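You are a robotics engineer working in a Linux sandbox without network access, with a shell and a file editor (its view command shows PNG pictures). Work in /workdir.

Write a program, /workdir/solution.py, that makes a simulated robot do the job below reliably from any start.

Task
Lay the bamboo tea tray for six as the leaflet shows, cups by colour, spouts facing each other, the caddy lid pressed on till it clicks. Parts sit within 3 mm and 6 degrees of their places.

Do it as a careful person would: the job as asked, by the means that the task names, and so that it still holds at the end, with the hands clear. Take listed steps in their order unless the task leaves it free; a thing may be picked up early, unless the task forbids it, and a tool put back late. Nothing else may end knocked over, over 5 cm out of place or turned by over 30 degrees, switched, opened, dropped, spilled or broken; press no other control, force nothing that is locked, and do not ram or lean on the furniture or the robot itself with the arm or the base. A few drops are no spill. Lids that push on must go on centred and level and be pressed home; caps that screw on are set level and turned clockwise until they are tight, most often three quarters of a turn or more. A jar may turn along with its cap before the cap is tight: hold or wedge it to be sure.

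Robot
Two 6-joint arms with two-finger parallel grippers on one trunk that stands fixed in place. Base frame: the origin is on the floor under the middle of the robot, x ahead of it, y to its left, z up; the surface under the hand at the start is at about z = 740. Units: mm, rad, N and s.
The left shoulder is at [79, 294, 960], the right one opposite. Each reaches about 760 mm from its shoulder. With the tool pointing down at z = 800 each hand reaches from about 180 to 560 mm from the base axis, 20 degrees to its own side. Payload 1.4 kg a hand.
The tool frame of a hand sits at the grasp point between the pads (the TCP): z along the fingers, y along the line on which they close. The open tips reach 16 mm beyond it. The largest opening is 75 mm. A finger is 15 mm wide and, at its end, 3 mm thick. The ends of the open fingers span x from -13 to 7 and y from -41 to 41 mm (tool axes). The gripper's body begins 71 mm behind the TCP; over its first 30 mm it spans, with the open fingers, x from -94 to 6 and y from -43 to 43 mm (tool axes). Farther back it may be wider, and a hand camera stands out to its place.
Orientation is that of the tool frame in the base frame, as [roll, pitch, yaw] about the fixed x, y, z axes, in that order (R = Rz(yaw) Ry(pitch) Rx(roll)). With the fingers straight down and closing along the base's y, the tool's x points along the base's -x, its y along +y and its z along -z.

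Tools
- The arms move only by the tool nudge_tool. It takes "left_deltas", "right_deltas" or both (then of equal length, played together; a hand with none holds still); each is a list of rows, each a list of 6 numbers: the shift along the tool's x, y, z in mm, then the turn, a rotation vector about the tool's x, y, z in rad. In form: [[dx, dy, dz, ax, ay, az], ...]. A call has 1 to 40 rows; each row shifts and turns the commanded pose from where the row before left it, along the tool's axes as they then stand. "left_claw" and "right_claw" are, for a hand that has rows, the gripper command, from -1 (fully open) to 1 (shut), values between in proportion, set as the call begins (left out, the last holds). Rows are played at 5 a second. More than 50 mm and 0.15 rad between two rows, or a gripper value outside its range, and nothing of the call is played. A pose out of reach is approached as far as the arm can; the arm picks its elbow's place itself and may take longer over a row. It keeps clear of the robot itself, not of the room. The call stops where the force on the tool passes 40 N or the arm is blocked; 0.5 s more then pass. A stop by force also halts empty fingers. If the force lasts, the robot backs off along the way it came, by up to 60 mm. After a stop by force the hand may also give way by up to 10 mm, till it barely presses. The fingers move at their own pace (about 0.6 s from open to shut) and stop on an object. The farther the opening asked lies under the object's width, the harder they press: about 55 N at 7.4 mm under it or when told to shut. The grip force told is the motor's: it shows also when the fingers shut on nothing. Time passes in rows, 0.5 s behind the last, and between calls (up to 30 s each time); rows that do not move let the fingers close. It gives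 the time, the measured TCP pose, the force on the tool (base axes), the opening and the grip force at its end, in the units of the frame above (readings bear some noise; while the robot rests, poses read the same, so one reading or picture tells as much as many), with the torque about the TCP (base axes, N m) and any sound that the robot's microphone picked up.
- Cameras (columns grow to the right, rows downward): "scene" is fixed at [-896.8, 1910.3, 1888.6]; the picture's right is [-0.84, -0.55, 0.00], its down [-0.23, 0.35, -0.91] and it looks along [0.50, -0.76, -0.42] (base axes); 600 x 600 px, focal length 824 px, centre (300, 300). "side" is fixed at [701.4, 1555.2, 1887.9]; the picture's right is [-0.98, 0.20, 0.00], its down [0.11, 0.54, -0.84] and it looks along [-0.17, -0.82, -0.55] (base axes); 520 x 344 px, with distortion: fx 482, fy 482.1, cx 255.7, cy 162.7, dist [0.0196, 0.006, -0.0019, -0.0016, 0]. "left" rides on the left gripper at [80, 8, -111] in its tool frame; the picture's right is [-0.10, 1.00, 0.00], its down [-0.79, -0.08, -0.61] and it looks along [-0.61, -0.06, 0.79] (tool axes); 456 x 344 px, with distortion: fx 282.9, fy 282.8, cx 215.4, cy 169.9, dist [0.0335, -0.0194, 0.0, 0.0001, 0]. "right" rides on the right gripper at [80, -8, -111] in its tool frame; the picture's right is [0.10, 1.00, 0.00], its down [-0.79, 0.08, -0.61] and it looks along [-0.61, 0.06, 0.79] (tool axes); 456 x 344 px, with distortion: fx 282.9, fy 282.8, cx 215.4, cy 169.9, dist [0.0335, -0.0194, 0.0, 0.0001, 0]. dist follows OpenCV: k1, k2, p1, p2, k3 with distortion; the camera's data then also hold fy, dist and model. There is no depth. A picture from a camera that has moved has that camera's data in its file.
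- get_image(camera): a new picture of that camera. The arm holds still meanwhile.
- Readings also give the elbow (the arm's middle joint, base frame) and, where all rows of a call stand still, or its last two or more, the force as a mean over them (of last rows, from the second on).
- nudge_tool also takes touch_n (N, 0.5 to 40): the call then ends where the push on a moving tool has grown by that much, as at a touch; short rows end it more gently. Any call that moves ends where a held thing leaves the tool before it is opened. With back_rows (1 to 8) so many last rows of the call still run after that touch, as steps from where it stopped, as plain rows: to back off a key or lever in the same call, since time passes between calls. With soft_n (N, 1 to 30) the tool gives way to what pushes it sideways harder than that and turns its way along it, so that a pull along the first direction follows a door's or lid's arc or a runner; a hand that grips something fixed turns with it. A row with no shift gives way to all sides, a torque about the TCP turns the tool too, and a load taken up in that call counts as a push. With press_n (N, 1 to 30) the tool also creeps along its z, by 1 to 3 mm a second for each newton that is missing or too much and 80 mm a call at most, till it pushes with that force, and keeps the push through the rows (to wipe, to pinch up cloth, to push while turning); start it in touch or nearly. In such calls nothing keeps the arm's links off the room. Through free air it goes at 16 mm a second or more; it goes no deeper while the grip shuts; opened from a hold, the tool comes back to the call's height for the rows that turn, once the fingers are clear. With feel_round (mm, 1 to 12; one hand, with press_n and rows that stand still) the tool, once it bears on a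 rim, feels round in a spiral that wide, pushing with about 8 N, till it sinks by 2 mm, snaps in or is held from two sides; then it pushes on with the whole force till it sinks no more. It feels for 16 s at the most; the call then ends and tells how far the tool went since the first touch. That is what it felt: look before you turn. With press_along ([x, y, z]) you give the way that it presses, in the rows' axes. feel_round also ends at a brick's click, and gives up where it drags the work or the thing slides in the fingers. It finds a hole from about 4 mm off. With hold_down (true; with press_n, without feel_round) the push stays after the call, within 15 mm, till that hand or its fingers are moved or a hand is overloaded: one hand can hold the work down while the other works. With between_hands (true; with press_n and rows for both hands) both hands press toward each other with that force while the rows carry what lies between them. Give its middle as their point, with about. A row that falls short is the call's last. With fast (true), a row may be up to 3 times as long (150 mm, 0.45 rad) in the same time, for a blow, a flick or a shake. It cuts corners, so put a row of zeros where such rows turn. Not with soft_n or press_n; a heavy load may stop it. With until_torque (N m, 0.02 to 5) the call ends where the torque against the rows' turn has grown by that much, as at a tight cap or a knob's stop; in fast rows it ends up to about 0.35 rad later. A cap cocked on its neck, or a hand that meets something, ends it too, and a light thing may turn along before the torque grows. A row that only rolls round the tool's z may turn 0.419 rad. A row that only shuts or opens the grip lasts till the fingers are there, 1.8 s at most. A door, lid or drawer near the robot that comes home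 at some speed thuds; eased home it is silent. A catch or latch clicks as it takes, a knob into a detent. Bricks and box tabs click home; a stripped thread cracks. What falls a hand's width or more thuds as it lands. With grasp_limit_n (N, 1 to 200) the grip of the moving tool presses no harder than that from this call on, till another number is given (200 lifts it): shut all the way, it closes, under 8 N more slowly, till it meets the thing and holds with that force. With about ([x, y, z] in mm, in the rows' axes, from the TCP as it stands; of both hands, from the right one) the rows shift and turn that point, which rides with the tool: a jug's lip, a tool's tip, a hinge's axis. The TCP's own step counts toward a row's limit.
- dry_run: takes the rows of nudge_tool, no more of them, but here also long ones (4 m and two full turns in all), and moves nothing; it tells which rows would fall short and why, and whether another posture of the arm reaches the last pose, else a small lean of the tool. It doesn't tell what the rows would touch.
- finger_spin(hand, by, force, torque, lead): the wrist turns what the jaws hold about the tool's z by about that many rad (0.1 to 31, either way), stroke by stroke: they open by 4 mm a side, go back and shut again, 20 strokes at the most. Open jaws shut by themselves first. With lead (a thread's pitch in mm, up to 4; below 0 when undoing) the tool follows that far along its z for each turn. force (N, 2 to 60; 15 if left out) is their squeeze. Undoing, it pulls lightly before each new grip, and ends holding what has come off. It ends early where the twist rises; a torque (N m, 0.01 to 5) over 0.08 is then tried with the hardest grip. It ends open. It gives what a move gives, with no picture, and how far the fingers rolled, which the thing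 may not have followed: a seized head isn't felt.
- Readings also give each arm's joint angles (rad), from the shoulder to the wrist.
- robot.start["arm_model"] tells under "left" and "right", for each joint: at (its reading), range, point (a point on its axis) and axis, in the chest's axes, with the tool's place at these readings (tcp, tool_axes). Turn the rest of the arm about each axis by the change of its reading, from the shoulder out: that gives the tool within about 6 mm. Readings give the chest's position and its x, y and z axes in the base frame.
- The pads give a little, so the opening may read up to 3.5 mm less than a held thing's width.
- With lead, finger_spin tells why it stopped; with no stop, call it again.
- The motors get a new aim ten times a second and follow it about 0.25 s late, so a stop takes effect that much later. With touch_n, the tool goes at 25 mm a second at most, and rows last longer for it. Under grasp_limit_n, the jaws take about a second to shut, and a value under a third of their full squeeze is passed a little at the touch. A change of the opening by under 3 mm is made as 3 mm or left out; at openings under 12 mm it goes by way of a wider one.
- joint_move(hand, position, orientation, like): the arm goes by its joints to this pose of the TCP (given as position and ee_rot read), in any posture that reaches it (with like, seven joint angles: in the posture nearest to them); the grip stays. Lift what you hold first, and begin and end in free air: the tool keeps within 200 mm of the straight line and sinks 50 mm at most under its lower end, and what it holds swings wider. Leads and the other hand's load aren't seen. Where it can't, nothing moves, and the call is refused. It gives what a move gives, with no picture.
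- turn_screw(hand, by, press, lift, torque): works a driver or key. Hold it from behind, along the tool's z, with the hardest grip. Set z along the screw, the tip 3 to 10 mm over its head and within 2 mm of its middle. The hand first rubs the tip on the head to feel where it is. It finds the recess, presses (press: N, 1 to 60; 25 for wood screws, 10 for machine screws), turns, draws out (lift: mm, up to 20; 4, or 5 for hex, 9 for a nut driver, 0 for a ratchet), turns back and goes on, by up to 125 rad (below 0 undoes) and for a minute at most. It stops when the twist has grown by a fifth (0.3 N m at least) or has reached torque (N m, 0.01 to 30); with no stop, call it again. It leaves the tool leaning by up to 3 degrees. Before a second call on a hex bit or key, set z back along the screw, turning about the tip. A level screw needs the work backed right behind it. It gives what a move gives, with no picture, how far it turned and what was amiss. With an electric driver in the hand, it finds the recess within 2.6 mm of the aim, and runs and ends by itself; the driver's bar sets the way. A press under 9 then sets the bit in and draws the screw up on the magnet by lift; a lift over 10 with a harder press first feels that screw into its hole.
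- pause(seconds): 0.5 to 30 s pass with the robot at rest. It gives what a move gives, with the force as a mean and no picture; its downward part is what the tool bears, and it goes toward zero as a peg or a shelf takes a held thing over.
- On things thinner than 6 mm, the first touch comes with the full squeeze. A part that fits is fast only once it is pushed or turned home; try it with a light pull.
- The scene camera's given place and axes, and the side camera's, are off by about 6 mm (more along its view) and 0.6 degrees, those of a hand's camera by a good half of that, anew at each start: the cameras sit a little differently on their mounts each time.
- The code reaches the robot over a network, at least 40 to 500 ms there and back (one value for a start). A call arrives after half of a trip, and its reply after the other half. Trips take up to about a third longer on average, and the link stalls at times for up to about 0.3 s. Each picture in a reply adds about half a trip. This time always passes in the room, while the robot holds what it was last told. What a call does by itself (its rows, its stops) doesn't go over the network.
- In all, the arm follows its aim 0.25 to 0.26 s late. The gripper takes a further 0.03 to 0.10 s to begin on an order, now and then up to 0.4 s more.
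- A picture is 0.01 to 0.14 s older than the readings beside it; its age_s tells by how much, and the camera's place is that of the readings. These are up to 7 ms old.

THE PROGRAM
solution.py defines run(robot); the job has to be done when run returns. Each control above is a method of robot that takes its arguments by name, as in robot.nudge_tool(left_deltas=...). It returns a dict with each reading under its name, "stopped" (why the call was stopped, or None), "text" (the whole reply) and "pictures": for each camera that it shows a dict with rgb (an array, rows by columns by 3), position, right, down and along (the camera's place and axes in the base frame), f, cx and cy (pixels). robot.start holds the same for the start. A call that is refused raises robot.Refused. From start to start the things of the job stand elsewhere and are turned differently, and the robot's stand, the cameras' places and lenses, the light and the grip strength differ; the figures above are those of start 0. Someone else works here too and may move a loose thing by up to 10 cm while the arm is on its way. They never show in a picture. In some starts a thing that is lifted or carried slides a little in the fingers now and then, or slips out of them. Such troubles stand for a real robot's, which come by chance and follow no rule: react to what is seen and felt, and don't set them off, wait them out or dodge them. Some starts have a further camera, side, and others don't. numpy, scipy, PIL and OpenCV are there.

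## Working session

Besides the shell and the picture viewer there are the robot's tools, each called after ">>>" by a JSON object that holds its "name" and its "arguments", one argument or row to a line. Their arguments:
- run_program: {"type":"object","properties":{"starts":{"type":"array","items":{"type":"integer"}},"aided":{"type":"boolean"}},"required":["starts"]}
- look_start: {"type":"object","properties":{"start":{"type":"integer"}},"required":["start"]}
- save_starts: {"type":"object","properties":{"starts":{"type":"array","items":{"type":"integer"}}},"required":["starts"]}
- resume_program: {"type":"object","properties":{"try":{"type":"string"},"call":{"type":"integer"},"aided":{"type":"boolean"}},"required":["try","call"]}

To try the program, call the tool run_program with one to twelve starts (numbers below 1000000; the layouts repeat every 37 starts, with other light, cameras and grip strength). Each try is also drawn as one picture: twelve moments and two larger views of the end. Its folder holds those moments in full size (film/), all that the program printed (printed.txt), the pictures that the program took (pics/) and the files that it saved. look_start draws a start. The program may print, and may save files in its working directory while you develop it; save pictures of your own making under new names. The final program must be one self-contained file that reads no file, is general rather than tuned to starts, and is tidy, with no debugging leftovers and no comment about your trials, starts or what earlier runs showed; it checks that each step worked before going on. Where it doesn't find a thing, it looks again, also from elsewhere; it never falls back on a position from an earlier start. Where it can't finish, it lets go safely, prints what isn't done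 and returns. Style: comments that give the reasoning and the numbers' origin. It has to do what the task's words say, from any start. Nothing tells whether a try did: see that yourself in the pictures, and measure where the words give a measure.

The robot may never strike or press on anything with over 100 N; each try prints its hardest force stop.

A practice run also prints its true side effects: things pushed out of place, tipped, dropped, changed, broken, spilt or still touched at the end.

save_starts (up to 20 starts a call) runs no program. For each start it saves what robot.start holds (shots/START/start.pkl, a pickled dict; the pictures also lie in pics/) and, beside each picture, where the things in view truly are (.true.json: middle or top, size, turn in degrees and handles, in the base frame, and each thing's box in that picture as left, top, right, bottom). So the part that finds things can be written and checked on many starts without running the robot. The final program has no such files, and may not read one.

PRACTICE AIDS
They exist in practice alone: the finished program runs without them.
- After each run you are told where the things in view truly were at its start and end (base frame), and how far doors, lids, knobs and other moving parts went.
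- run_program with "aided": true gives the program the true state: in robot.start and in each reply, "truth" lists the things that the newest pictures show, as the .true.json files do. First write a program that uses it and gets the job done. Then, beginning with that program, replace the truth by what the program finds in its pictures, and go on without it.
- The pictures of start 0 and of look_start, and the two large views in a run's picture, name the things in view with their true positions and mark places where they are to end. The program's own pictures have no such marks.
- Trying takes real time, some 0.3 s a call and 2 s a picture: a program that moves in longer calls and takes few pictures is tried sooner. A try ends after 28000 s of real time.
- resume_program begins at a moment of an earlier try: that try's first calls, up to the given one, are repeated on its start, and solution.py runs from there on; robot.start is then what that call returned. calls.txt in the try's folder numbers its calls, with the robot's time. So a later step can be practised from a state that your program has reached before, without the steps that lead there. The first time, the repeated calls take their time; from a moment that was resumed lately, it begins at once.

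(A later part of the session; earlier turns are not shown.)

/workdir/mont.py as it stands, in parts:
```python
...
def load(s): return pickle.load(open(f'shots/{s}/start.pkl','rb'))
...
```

View /workdir/v/a.png

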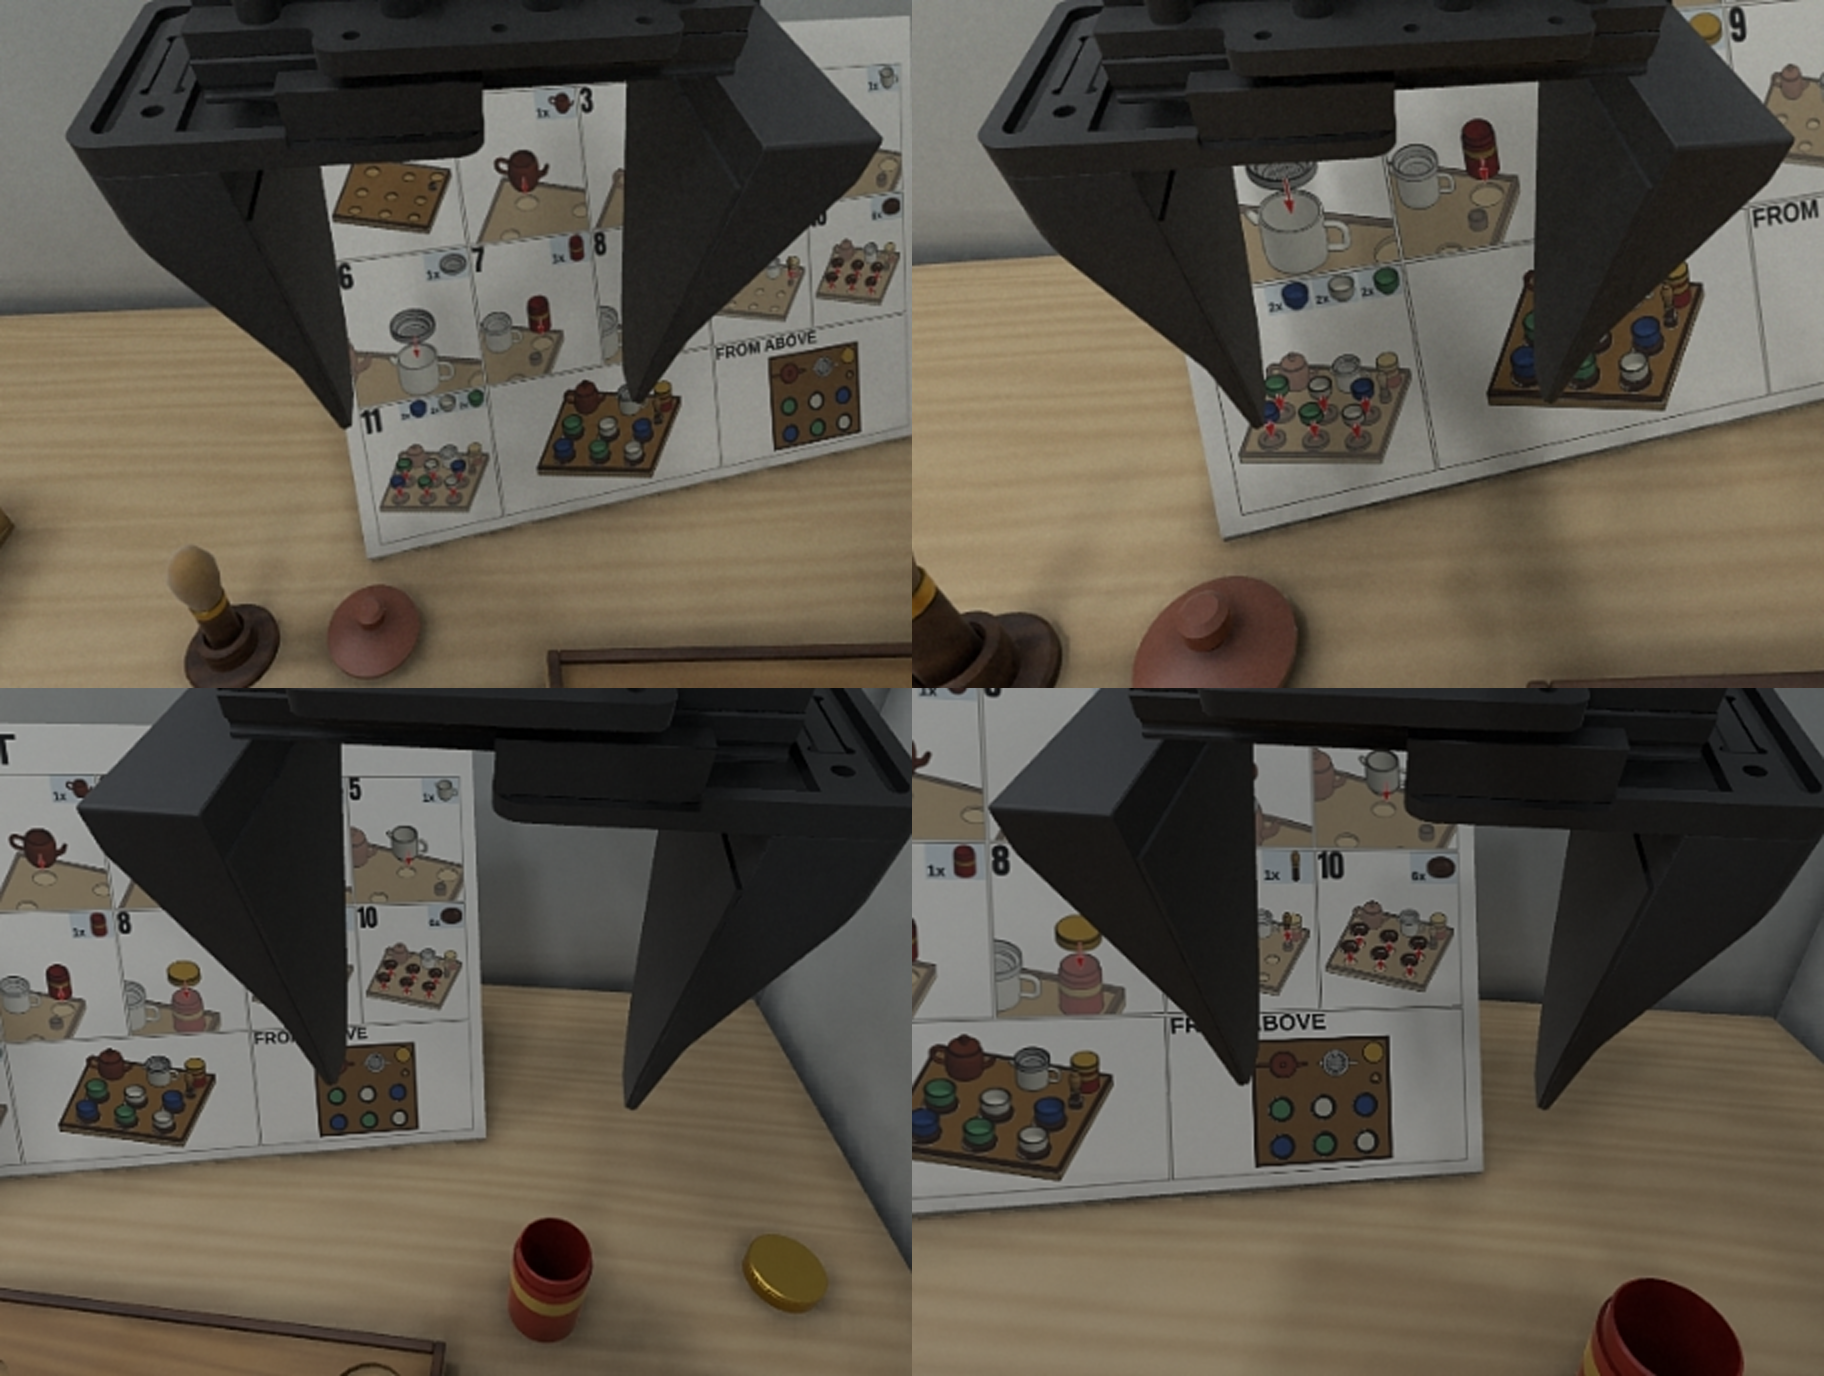

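```bash
cd /workdir
python3 - <<'E'
import pickle,numpy as np,cv2,json,glob
np.set_printoptions(precision=2,suppress=True)
ims=[]
for s in range(24):
    d=pickle.load(open(f'shots/{s}/start.pkl','rb'))
    im=cv2.rotate(d['pictures']['right']['rgb'],cv2.ROTATE_180)[20:130,130:350]
    ims.append(cv2.resize(im,None,fx=1.8,fy=1.8,interpolation=cv2.INTER_CUBIC))
    if s<4:
      for h in ('left','right'):
        m=d['arm_model'][h];P=np.array(m['point']);A=np.array(m['axis']);T=np.array(m['tool_axes']);tcp=np.array(m['tcp'])
        W=P[5]+A[5]*((P[6]-P[5])@A[5])
        print(h,np.array(m['at']),np.linalg.norm((P[1]-P[0])[:2]),np.linalg.norm(P[3]-P[1]),np.linalg.norm(P[4]-P[3]),np.linalg.norm(W-P[4]),T@(W-tcp),T.T@(W-tcp), 'ang',np.arctan2((P[3]-P[1])[2],np.linalg.norm((P[3]-P[1])[:2])),np.arctan2((P[4]-P[3])[2],np.linalg.norm((P[4]-P[3])[:2])))
cv2.imwrite('v/a.png',np.vstack([np.hstack(ims[i*4:i*4+4]) for i in range(6)])[:,:,::-1])
allt={}
for s in range(24):
    seen={}
    for f in glob.glob(f'shots/{s}/pics/*.true.json'):
        for t in json.load(open(f))['things']: seen[(t['name'],tuple(t['centre']))]=t
    for t in seen.values(): allt.setdefault(t['name'],[]).append(t['centre'][:2]+[t['yaw']])
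    d=pickle.load(open(f'shots/{s}/start.pkl','rb'))
    print(s,[ (t['centre'][:2],t['yaw']) for t in seen.values() if t['name'] in('bamboo tea tray','clay teapot')],d['pictures']['scene']['position'],'side' in d['pictures'])
for k,v in allt.items():
    v=np.array(v); r=np.hypot(v[:,0]-60,abs(v[:,1])-300);print(k,len(v),v.min(0),v.max(0),r.min(),r.max())
E
```

```text
left [0.31 0.27 0.   1.59 1.28 1.58 0.3 ] 20.050436404228215 263.99910984698414 252.3370365206027 73.99001794811981 [ -43.94    0.07 -166.24] [ -41.81    0.05 -166.79] ang 1.3045904930926806 -0.0495572038548802
right [0.72 0.21 0.   1.46 1.47 1.57 0.72] 20.047194317410113 264.03761095722706 252.24928146577548 73.9583897363045 [ -43.95   -0.03 -166.35] [ -42.49   -0.01 -166.73] ang 1.363779602258126 0.1452078876943231
left [0.73 0.21 0.   1.49 1.43 1.56 0.73] 20.039211561336426 264.0265138201086 252.2445043999968 73.987045095676 [ -44.01   -0.   -166.3 ] [ -43.76   -0.   -166.37] ang 1.3567272857783976 0.10804195759635649
right [0.5  0.2  0.   1.51 1.42 1.56 0.5 ] 20.047942537826675 263.9899240501425 252.18296929015648 73.96212817544131 [ -43.95    0.03 -166.26] [ -43.31    0.03 -166.42] ang 1.3683758943986886 0.09531324449463237
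left [-0.65  0.09  0.    1.63  1.41  1.59 -0.65] 19.980490484470113 263.9642021183933 252.21728727428655 74.01124986615547 [ -44.07    0.04 -166.27] [ -44.45    0.04 -166.16] ang 1.485297765111909 0.09450368486621392
right [0.52 0.24 0.   1.45 1.45 1.58 0.51] 20.01924074484344 264.0155487845365 252.22737757824785 74.02626561309671 [ -44.01   -0.01 -166.32] [ -41.24   -0.01 -167.03] ang 1.334839988151604 0.12481467026076504
left [0.29 0.25 0.   1.61 1.27 1.56 0.29] 19.961212388028937 263.9712863172811 252.1576887584434 74.01857808955734 [ -44.04   -0.03 -166.28] [ -42.42   -0.03 -166.7 ] ang 1.321331921886075 -0.05157790664426569
right [0.57 0.32 0.   1.52 1.29 1.56 0.57] 19.97198037251189 263.9702066521902 252.2254150556601 74.01432744584017 [ -44.03    0.04 -166.29] [ -44.09    0.04 -166.28] ang 1.2499559583484623 -0.03211965345860119
0 [([410.0, -7.0], -93.0), ([425.0, 388.0], 16.0)] [-896.8 1910.3 1888.6] True
1 [([375.0, -55.0], -90.0), ([681.0, 243.0], -163.0)] [ 426.2 1979.  1661.5] True
2 [([452.0, -16.0], -89.0), ([392.0, 383.0], 0.0)] [ 603.7 1163.8 2225. ] True
3 [([472.0, 8.0], -88.0), ([466.0, 394.0], 15.0)] [-1190.5  1625.2  1976.8] True
4 [([460.0, 6.0], -94.0), ([366.0, 409.0], -10.0)] [-1147.9  1791.7  1903.4] True
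5 [([375.0, -105.0], -90.0), ([357.0, 280.0], 3.0)] [-164.4 2066.7 1635.5] True
6 [([459.0, -114.0], -91.0), ([384.0, 283.0], 11.0)] [  25.2  -12.9 1487.3] True
7 [([425.0, -5.0], -90.0), ([523.0, 374.0], -1.0)] [ 797.5  867.7 2179.1] True
8 [([372.0, -94.0], -89.0), ([327.0, 319.0], 3.0)] [ 626.9 1552.7 1837.2] True
9 [([426.0, -9.0], -87.0), ([386.0, 379.0], -13.0)] [ 823.6  150.1 2158.2] True
10 [([445.0, 7.0], -92.0), ([416.0, 387.0], 4.0)] [  22.3   -0.7 1483.2] True
11 [([468.0, -11.0], -90.0), ([690.0, 344.0], 173.0)] [  46.9 2211.2 1577.2] True
12 [([475.0, -55.0], -90.0), ([443.0, 336.0], 7.0)] [ 751.  1847.4 2185.9] True
13 [([348.0, 2.0], -90.0), ([347.0, 414.0], 173.0)] [-114.4 2088.7 1742.3] True
14 [([400.0, 10.0], -89.0), ([383.0, 400.0], -4.0)] [ 714.2  113.3 2196.5] True
15 [([427.0, -49.0], -86.0), ([485.0, 365.0], -1.0)] [-690.2 2373.9 1877.6] True
16 [([459.0, -26.0], 0.0), ([460.0, 356.0], -2.0)] [  27.9   -1.  1489.1] True
17 [([492.0, -109.0], -89.0), ([475.0, 290.0], 15.0)] [ 717.6 1667.1 1713.5] True
18 [([454.0, 4.0], -87.0), ([490.0, 413.0], 3.0)] [-999.3 2348.9 1871.7] True
19 [([425.0, -5.0], -90.0), ([393.0, 383.0], 0.0)] [-271.4 2029.5 1871.5] True
20 [([443.0, -6.0], -94.0), ([395.0, 380.0], 179.0)] [ 436.3 1925.  1677.9] True
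21 [([417.0, -10.0], 171.0), ([455.0, 391.0], 3.0)] [ 531.4 2061.4 2112.2] True
22 [([368.0, -1.0], -90.0), ([370.0, 383.0], -170.0)] [ 618.4 1882.1 1566. ] True
23 [([440.0, -1.0], -91.0), ([582.0, 392.0], 90.0)] [ 588.2 1909.5 1663.6] True
bamboo tea tray 24 [ 348. -114.  -94.] [492.  10. 171.] 370.4726710568541 504.9831680363218
cup stand 144 [ 189. -531. -179.] [710. 409. 177.] 159.02829936838285 673.8323233564861
green tea cup 48 [ 194. -503. -180.] [ 467. -237.  180.] 140.73023839957068 420.0773738253466
white tea cup 48 [ 214.  172. -180.] [497. 392. 177.] 175.64168070250295 449.721024636385
blue tea cup 48 [ 348. -498. -143.] [664. 415. 167.] 288.00173610587836 604.0670492586067
clay teapot 24 [ 327.  243. -170.] [690. 414. 179.] 267.67517628648346 631.534638796638
tea infuser 24 [ 208.  208. -151.] [608. 419. 168.] 149.75313018431368 548.5252956792422
teapot lid 24 [ 477.   86. -171.] [754. 281. 172.] 436.2476360967472 697.1312645406172
```

View /workdir/v/a.png

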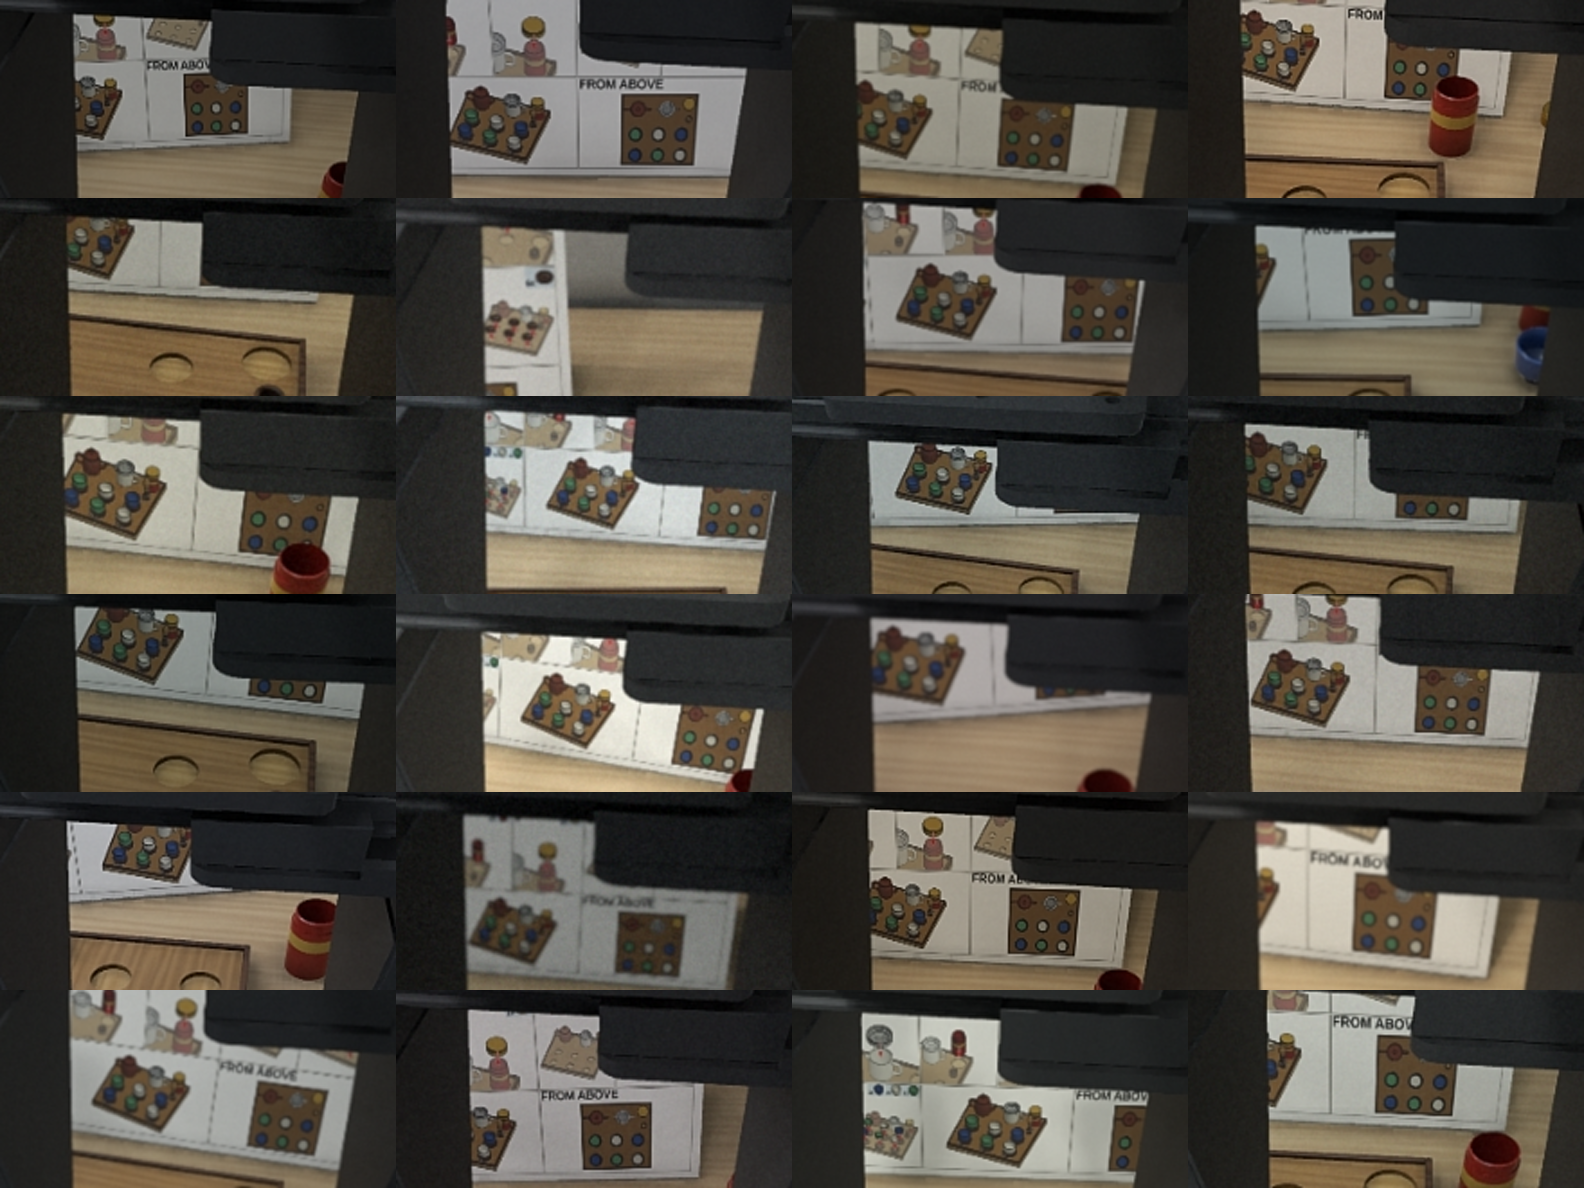

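```bash
cd /workdir; cat > ortho.py <<'E'
import pickle,numpy as np,cv2,sys
def ortho(p,z=755,res=2.0,x0=120,x1=860,y0=-660,y1=620):
    xs=np.arange(x1,x0,-res);ys=np.arange(y1,y0,-res)
    X,Y=np.meshgrid(xs,ys,indexing='ij')
    P=np.stack([X,Y,np.full_like(X,z)],-1)-p['position']
    a=P@p['along'];x=P@p['right']/a;y=P@p['down']/a
    if 'dist' in p:
        k=p['dist'];r2=x*x+y*y;g=1+k[0]*r2+k[1]*r2*r2;x=x*g;y=y*g
    return cv2.remap(p['rgb'],(p['cx']+p['f']*x).astype('f4'),(p['cy']+p['f']*y).astype('f4'),cv2.INTER_CUBIC)
if __name__=='__main__':
    ims=[]
    for s in sys.argv[1:]:
        d=pickle.load(open(f'shots/{s}/start.pkl','rb'))
        im=ortho(d['pictures']['scene']).copy();cv2.putText(im,s,(10,30),0,1,(255,255,0),2);ims.append(im)
    cv2.imwrite('v/a.png',np.vstack([np.hstack(ims[i:i+3]) for i in range(0,len(ims),3)])[:,:,::-1])
E
python3 ortho.py 6 7 9 10 14 16 21 12 17
```

```text
(no output)
```

View /workdir/v/a.png

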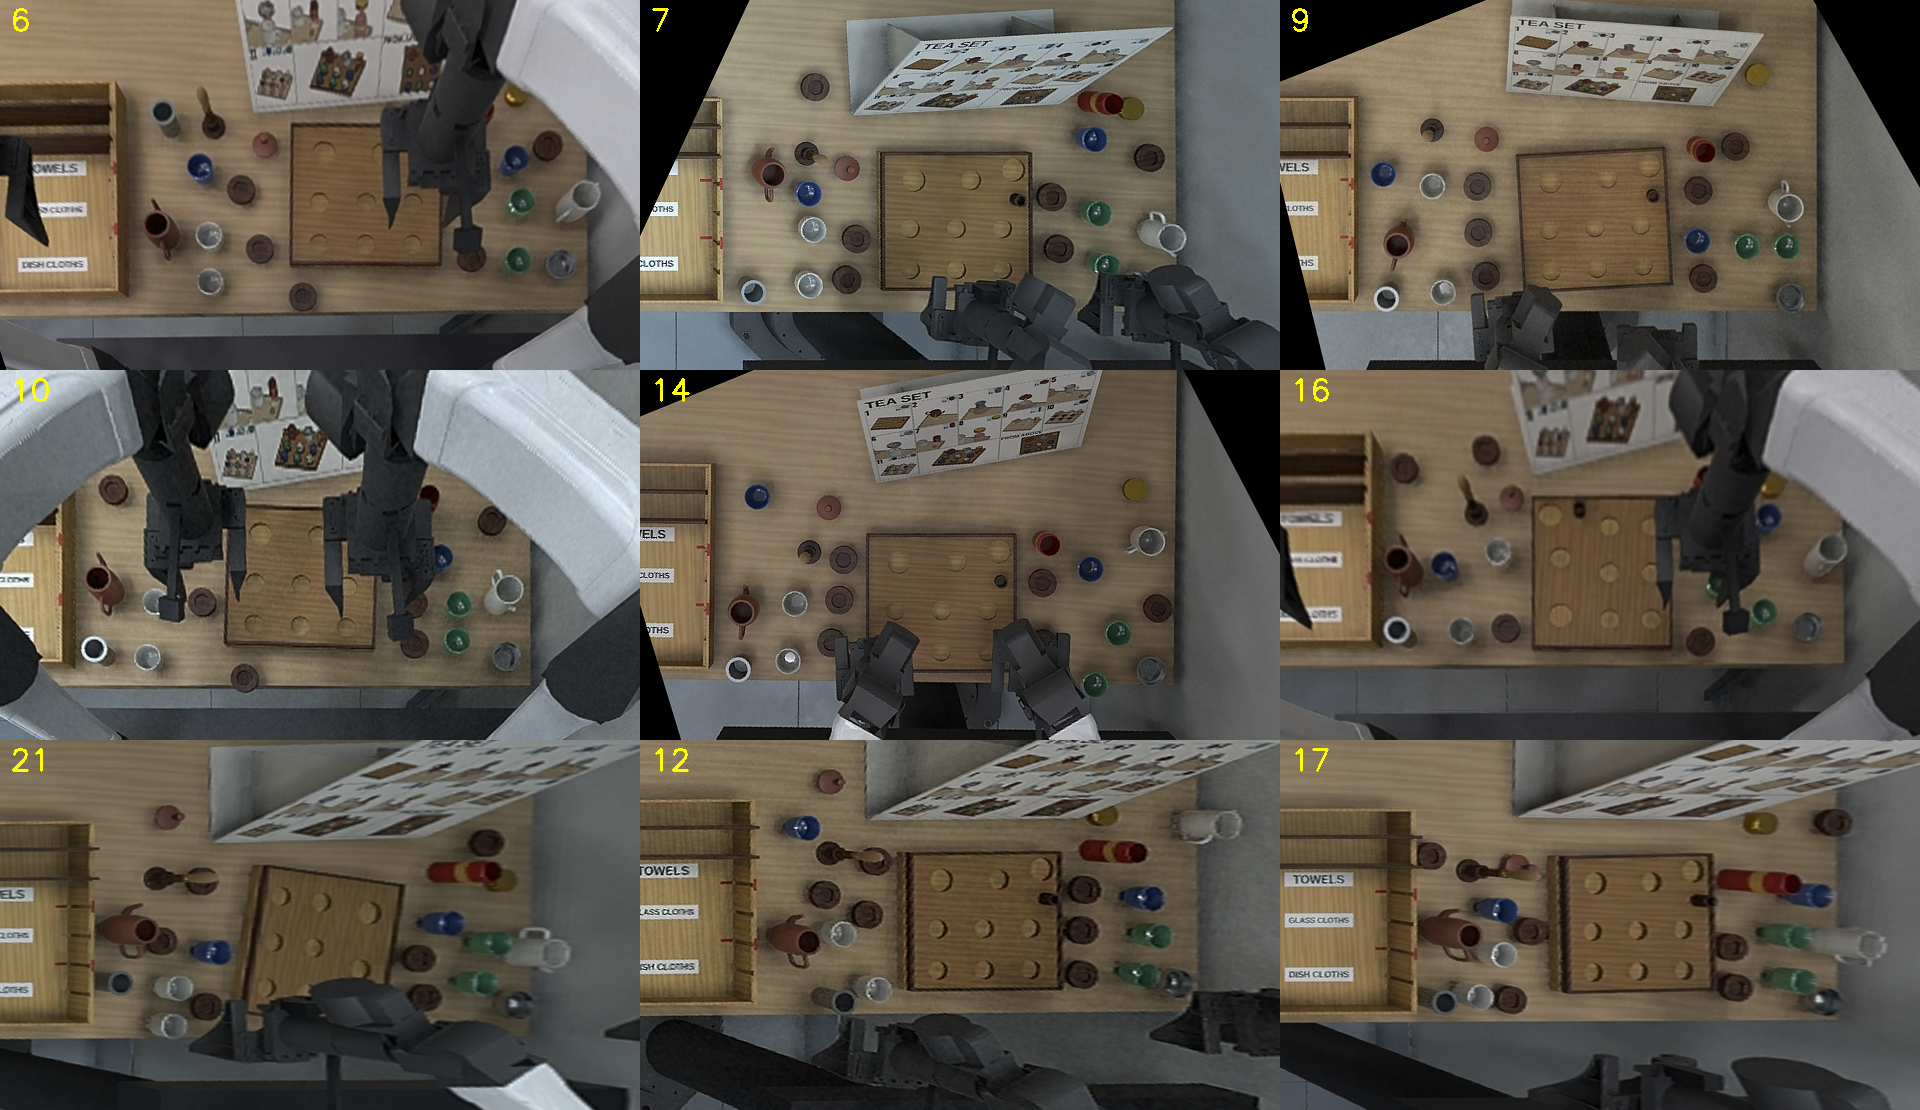

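```bash
cd /workdir; cat > base.py <<'E'
import numpy as np, cv2, pickle
from scipy.spatial.transform import Rotation as Rot
np.set_printoptions(precision=2,suppress=True,linewidth=160)
def R_of(rpy): return Rot.from_euler('xyz',rpy).as_matrix()
def rv(v): return Rot.from_rotvec(v).as_matrix()
DOWN=np.diag([-1.,1,-1])
BASE={'left':np.array([60.,300,960]),'right':np.array([60.,-300,960])}
def tool(yaw,tilt): return rv([0,0,yaw])@rv([0,-tilt,0])@DOWN
def ik(h,p,R):
    W=p+R@np.array([-44,0,-166.3])-BASE[h]
    az=np.arctan2(W[1],W[0]);er=np.array([np.cos(az),np.sin(az),0]);et=np.array([-er[1],er[0],0])
    z=R[:,2];side=np.arcsin(np.clip(z@et,-1,1));pitch=np.arctan2(z@er,-z[2])
    d=er*np.sin(pitch)-np.array([0,0,np.cos(pitch)]);a6=er*np.cos(pitch)+np.array([0,0,np.sin(pitch)])
    P=W-74*d;r=P@er-20;hh=P[2];D=np.hypot(r,hh)
    c=(D*D-264**2-252.2**2)/(2*264*252.2)
    if abs(c)>1:return None
    e=np.arccos(c);up=np.arctan2(hh,r)+np.arctan2(252.2*np.sin(e),264+252.2*np.cos(e))
    q2=np.pi/2-up;q4=e+0.24;q5=np.pi-pitch-q2-q4
    roll=np.arctan2(np.cross(a6,-R[:,0])@z,-R[:,0]@a6)
    return np.array([az,q2,q4,q5,side,roll])
def ok(q): return q is not None and abs(q[3])<1.5 and abs(q[5])<2.0 and q[2]<3 and q[2]>0.45
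class Dev:
    def __init__(s,robot):
        s.r=robot;s.st=dict(robot.start);s.log=[]
    def pose(s,h): return np.array(s.st[h+'_position']),R_of(s.st[h+'_ee_rot'])
    def rows(s,h,rows,**kw):
        r=s.r.nudge_tool(**{h+'_deltas':[list(map(float,x)) for x in rows]},**kw);s.st.update(r);return r
    def move(s,h,p,R,step=45,**kw):
        p=np.array(p,float);p0,R0=s.pose(h)
        v=Rot.from_matrix(R0.T@R).as_rotvec()
        n=int(max(np.linalg.norm(p-p0)/step,np.linalg.norm(v)/0.14))+1
        rows=[];Rc=R0
        for i in range(n):
            rows.append([*(Rc.T@((p-p0)/n)),*(v/n)]);Rc=Rc@rv(v/n)
        r=s.rows(h,rows,**kw)
        p1,R1=s.pose(h)
        if np.linalg.norm(p1-p)>15 or r['stopped']: print('target',p,'->',p1,r['stopped'],r['text'][:200] if 0 else '')
        return r
    def snap(s,cam,tag=None):
        r=s.r.get_image(camera=cam);s.st.update(r)
        s.log.append(dict(r,cam=cam,tag=tag));return r['pictures'][cam]
    def save(s): pickle.dump(s.log,open('log.pkl','wb'))
E
cat > e1.py <<'E'
def run(robot):
    D=Dev(robot)
    h='left'
    def show(t):
        p,R=D.pose(h);print(t,p,np.array(D.st[h+'_ee_rot']),D.st[h+'_wrist_force'])
    print(ik(h,*D.pose(h)),D.st['left_joint angles'])
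    print(ik('right',*D.pose('right')),D.st['right_joint angles'])
    D.move('right',[300,-330,980],DOWN)
    D.move(h,[450,150,880],DOWN);show('goto 450,150,880')
    for i in range(2): D.rows(h,[[0]*6]);show('zero')
    for i in range(5): D.rows(h,[[0,1,0,0,0,0]]);show('+1y')
    for i in range(5): D.rows(h,[[0,-1,0,0,0,0]]);show('-1y')
    for i in range(4): D.rows(h,[[0,0,-2,0,0,0]]);show('+2z')
    for i in range(4): D.rows(h,[[0,0,2,0,0,0]]);show('-2z')
    for i in range(4): D.rows(h,[[-2,0,0,0,0,0]]);show('+2x')
    for i in range(4): D.rows(h,[[2,0,0,0,0,0]]);show('-2x')
    rng=np.random.default_rng(1)
    for h in ('left','right'):
        n=0
        while n<14:
            tilt=rng.uniform(0,0.8);c=np.array([rng.uniform(350,520),rng.uniform(-110,110),rng.uniform(850,940)])
            az=np.arctan2(*(c-BASE[h])[1::-1]);R=tool(az+rng.uniform(-.7,.7),tilt)
            c[:2]-=R[:2,2]*60
            if not ok(ik(h,c,R)):continue
            D.move(h,c,R);D.snap(h,'cal');n+=1
        D.move(h,[300,330 if h=='left' else -330,980],DOWN)
    T={'left':dict(pot=(425,388),inf=(308,416),lid=(581,226),cup=(395,297),stand=(409,195),brush=(572,290)),
       'right':dict(pitcher=(478,-420),strainer=(290,-430),caddy=(570,-205),clid=(630,-350),green=(410,-292))}
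    for h in T:
        for k,c in T[h].items():
            c=np.array([*c,770.]);az=np.arctan2(*(c-BASE[h])[1::-1])
            for tilt,z in ((0.1,870),(0.75,850)):
                if k in('brush',): z+=40
                while True:
                    R=tool(az,tilt)
                    p=np.array([c[0],c[1],z]);p[:2]-=np.array([np.cos(az),np.sin(az)])*(z-770)*np.tan(tilt)*.9
                    if ok(ik(h,p,R)) or tilt>1: break
                    tilt+=0.05
                if p[0]<200: continue
                D.move(h,p,R);D.snap(h,k)
        D.move(h,[300,330 if h=='left' else -330,980],DOWN)
    D.save()
E
cat base.py e1.py > solution.py
```

```text
(no output)
```

>>> {"name": "run_program", "arguments": {
  "starts": [0],
  "aided": true
}}

```text
start 0: the program ran to its end; ended at 144 s after 134 calls; force stops 0; side effects: none; picture: runs/005_start0/film.png
truly, at the start (base frame, mm): bamboo tea tray middle [410.0, -7.0, 759.0], turned -93.0 degrees; cup stand middle [296.0, 208.0, 748.0], turned 172.0 degrees; green tea cup middle [410.0, -292.0, 758.0], turned 169.0 degrees; cup stand middle [292.0, -222.0, 748.0], turned -31.0 degrees; white tea cup middle [395.0, 297.0, 758.0], turned -95.0 degrees; cup stand middle [409.0, 195.0, 748.0], turned -91.0 degrees; blue tea cup middle [500.0, -293.0, 758.0], turned -90.0 degrees; cup stand middle [397.0, -211.0, 748.0], turned -91.0 degrees; blue tea cup middle [465.0, 278.0, 758.0], turned -85.0 degrees; cup stand middle [491.0, 198.0, 748.0], turned -86.0 degrees; green tea cup middle [328.0, -315.0, 758.0], turned 147.0 degrees; cup stand middle [490.0, -218.0, 748.0], turned -94.0 degrees; white tea cup middle [287.0, 294.0, 758.0], turned -109.0 degrees; clay teapot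 middle [425.0, 388.0, 771.0], turned 16.0 degrees; tea infuser middle [308.0, 416.0, 762.0], turned -95.0 degrees; teapot lid middle [581.0, 226.0, 755.0], turned -87.0 degrees
truly, at the end (base frame, mm): bamboo tea tray middle [410.0, -7.0, 759.0], turned -93.0 degrees; cup stand middle [296.0, 208.0, 748.0], turned 172.0 degrees; green tea cup middle [410.0, -292.0, 758.0], turned 169.0 degrees; cup stand middle [292.0, -222.0, 748.0], turned -31.0 degrees; white tea cup middle [395.0, 297.0, 758.0], turned -95.0 degrees; cup stand middle [409.0, 195.0, 748.0], turned -91.0 degrees; blue tea cup middle [500.0, -293.0, 758.0], turned -90.0 degrees; cup stand middle [397.0, -211.0, 748.0], turned -91.0 degrees; blue tea cup middle [465.0, 278.0, 758.0], turned -85.0 degrees; cup stand middle [491.0, 198.0, 748.0], turned -86.0 degrees; green tea cup middle [328.0, -315.0, 758.0], turned 147.0 degrees; cup stand middle [490.0, -218.0, 748.0], turned -94.0 degrees; white tea cup middle [287.0, 294.0, 758.0], turned -109.0 degrees; clay teapot middle [425.0, 388.0, 771.0], turned 16.0 degrees; tea infuser middle [308.0, 416.0, 762.0], turned -95.0 degrees; teapot lid middle [581.0, 226.0, 755.0], turned -87.0 degrees
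[-0.31  0.27  1.59  1.28  0.01 -0.3 ] [0.307, 0.267, 0.0, 1.593, 1.276, 1.578, 0.304]
[ 0.72  0.21  1.46  1.47 -0.    0.72] [0.723, 0.208, 0.0, 1.459, 1.471, 1.573, 0.719]
goto 450,150,880 [449.7 152.6 881.7] [3.14 0.01 3.14] [-3.5, 1.5, -0.4]
zero [449.9 152.3 881.7] [-3.14  0.01  3.14] [-2.8, 0.8, -0.4]
zero [449.9 152.3 881.7] [-3.14  0.01  3.14] [-1.6, 1.1, 0.1]
+1y [449.8 152.4 882.5] [-3.14  0.01  3.14] [-1.6, 1.1, -0.9]
+1y [450.1 152.9 882.3] [-3.14  0.01  3.14] [-1.3, 1.3, -0.3]
+1y [450.6 154.2 882.1] [-3.14  0.01 -3.14] [-2.6, 0.4, -0.5]
+1y [450.6 153.9 882.2] [-3.14  0.01 -3.14] [-1.7, 0.3, 0.5]
+1y [450.9 154.5 882.2] [ 3.14  0.01 -3.14] [-1.7, 0.4, -0.5]
-1y [450.7 153.7 882.2] [3.14 0.01 3.14] [-1.4, -0.8, 0.0]
-1y [449.9 152.6 882.1] [3.14 0.01 3.14] [-2.7, 1.2, -1.3]
-1y [450.4 153.1 882.2] [-3.14  0.01  3.14] [-1.7, 0.8, 0.3]
-1y [450.4 152.4 882.6] [-3.14  0.01  3.14] [-1.8, 0.5, -0.9]
-1y [450.3 152.1 882.1] [-3.14  0.01  3.14] [-2.4, 1.0, -0.9]
+2z [449.8 152.2 882.8] [3.14 0.01 3.14] [-1.8, 0.6, -0.5]
+2z [449.9 152.1 885. ] [3.14 0.01 3.14] [-1.7, 0.2, -0.9]
+2z [450.9 151.9 887.3] [3.14 0.01 3.14] [-1.5, 1.0, -0.5]
+2z [450.2 151.9 889.6] [3.14 0.01 3.14] [-1.9, 1.8, 0.4]
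-2z [450.5 151.7 888.8] [3.14 0.01 3.14] [-0.9, 0.9, 0.2]
-2z [450.9 151.7 888.5] [3.14 0.01 3.14] [-1.3, 0.4, 0.5]
-2z [451.5 151.4 888.2] [3.14 0.01 3.14] [-0.7, 0.8, 1.0]
-2z [452.6 151.  887.7] [-3.14  0.02  3.14] [-0.2, -0.4, 0.6]
+2x [452.  151.7 884.1] [3.14 0.01 3.14] [-1.2, 0.9, 0.0]
+2x [453.9 151.5 882.2] [ 3.14  0.01 -3.14] [-1.7, 0.1, -0.6]
+2x [455.8 151.3 882.1] [ 3.14  0.01 -3.14] [-2.1, 0.9, -0.6]
+2x [458.  151.1 881.5] [-3.14  0.01 -3.14] [-2.0, 0.4, 0.0]
-2x [458.  149.8 882. ] [-3.14  0.01  3.14] [0.6, -0.6, 0.0]
-2x [455.7 150.8 879.7] [3.14 0.   3.14] [2.0, 0.9, 0.9]
-2x [452.2 151.  876.5] [ 3.13 -0.01  3.14] [1.7, 0.2, -0.4]
-2x [450.6 151.8 874.7] [ 3.13 -0.01  3.14] [5.1, -1.6, 0.4]
target [363.73  -2.04 868.31] -> [369.6  -7.5 883.5] None 
target [363.9   -0.37 938.27] -> [356.8   4.9 918.3] None 
target [ 469.32 -417.51  870.  ] -> [ 458.8 -401.2  879.6] None 
target [ 413.53 -401.49  850.  ] -> [ 426.7 -414.8  835.4] None 
target [ 282.14 -425.56  870.  ] -> [ 313.1 -391.7  875.4] None 
target [ 552.06 -208.34  870.  ] -> [ 558.6 -261.9  857.8] None
```

```bash
cd /workdir; python3 - <<'E'
import pickle,cv2,numpy as np
L=pickle.load(open('runs/005_start0/log.pkl','rb'))
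ims=[]
for i,r in enumerate(L):
    if r['tag']!='cal':
        im=cv2.rotate(r['pictures'][r['cam']]['rgb'],cv2.ROTATE_180).copy();cv2.putText(im,f"{i} {r['tag']}",(5,20),0,.6,(255,255,0),1);ims.append(im[60:])
while len(ims)%4: ims.append(ims[0]*0)
cv2.imwrite('v/a.png',np.vstack([np.hstack(ims[i:i+4]) for i in range(0,len(ims),4)])[:,:,::-1])
for r in L:
    if r['tag'] in('pitcher','caddy','brush','strainer','clid'): print(r['tag'],[t for t in r['truth'] if 'cup' not in t['name'] and 'tray' not in t['name'] and 'teapot' not in t['name']])
print(L[0]['truth'][0])
E
```

```text
brush [{'name': 'tea infuser', 'centre': [308.0, 416.0, 762.0], 'size': [49.0, 49.0, 44.0], 'yaw': -95.0, 'tilt': 0, 'foot_top_z': [740.0, 784.0]}]
brush [{'name': 'tea infuser', 'centre': [308.0, 416.0, 762.0], 'size': [49.0, 49.0, 44.0], 'yaw': -95.0, 'tilt': 0, 'foot_top_z': [740.0, 784.0]}]
pitcher [{'name': 'tea infuser', 'centre': [308.0, 416.0, 762.0], 'size': [49.0, 49.0, 44.0], 'yaw': -95.0, 'tilt': 0, 'foot_top_z': [740.0, 784.0]}]
pitcher [{'name': 'tea infuser', 'centre': [308.0, 416.0, 762.0], 'size': [49.0, 49.0, 44.0], 'yaw': -95.0, 'tilt': 0, 'foot_top_z': [740.0, 784.0]}]
strainer [{'name': 'tea infuser', 'centre': [308.0, 416.0, 762.0], 'size': [49.0, 49.0, 44.0], 'yaw': -95.0, 'tilt': 0, 'foot_top_z': [740.0, 784.0]}]
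strainer [{'name': 'tea infuser', 'centre': [308.0, 416.0, 762.0], 'size': [49.0, 49.0, 44.0], 'yaw': -95.0, 'tilt': 0, 'foot_top_z': [740.0, 784.0]}]
caddy [{'name': 'tea infuser', 'centre': [308.0, 416.0, 762.0], 'size': [49.0, 49.0, 44.0], 'yaw': -95.0, 'tilt': 0, 'foot_top_z': [740.0, 784.0]}]
caddy [{'name': 'tea infuser', 'centre': [308.0, 416.0, 762.0], 'size': [49.0, 49.0, 44.0], 'yaw': -95.0, 'tilt': 0, 'foot_top_z': [740.0, 784.0]}]
clid [{'name': 'tea infuser', 'centre': [308.0, 416.0, 762.0], 'size': [49.0, 49.0, 44.0], 'yaw': -95.0, 'tilt': 0, 'foot_top_z': [740.0, 784.0]}]
clid [{'name': 'tea infuser', 'centre': [308.0, 416.0, 762.0], 'size': [49.0, 49.0, 44.0], 'yaw': -95.0, 'tilt': 0, 'foot_top_z': [740.0, 784.0]}]
{'name': 'bamboo tea tray', 'centre': [410.0, -7.0, 759.0], 'size': [300.0, 276.0, 38.0], 'yaw': -93.0, 'tilt': 0, 'foot_top_z': [740.0, 778.0]}
```

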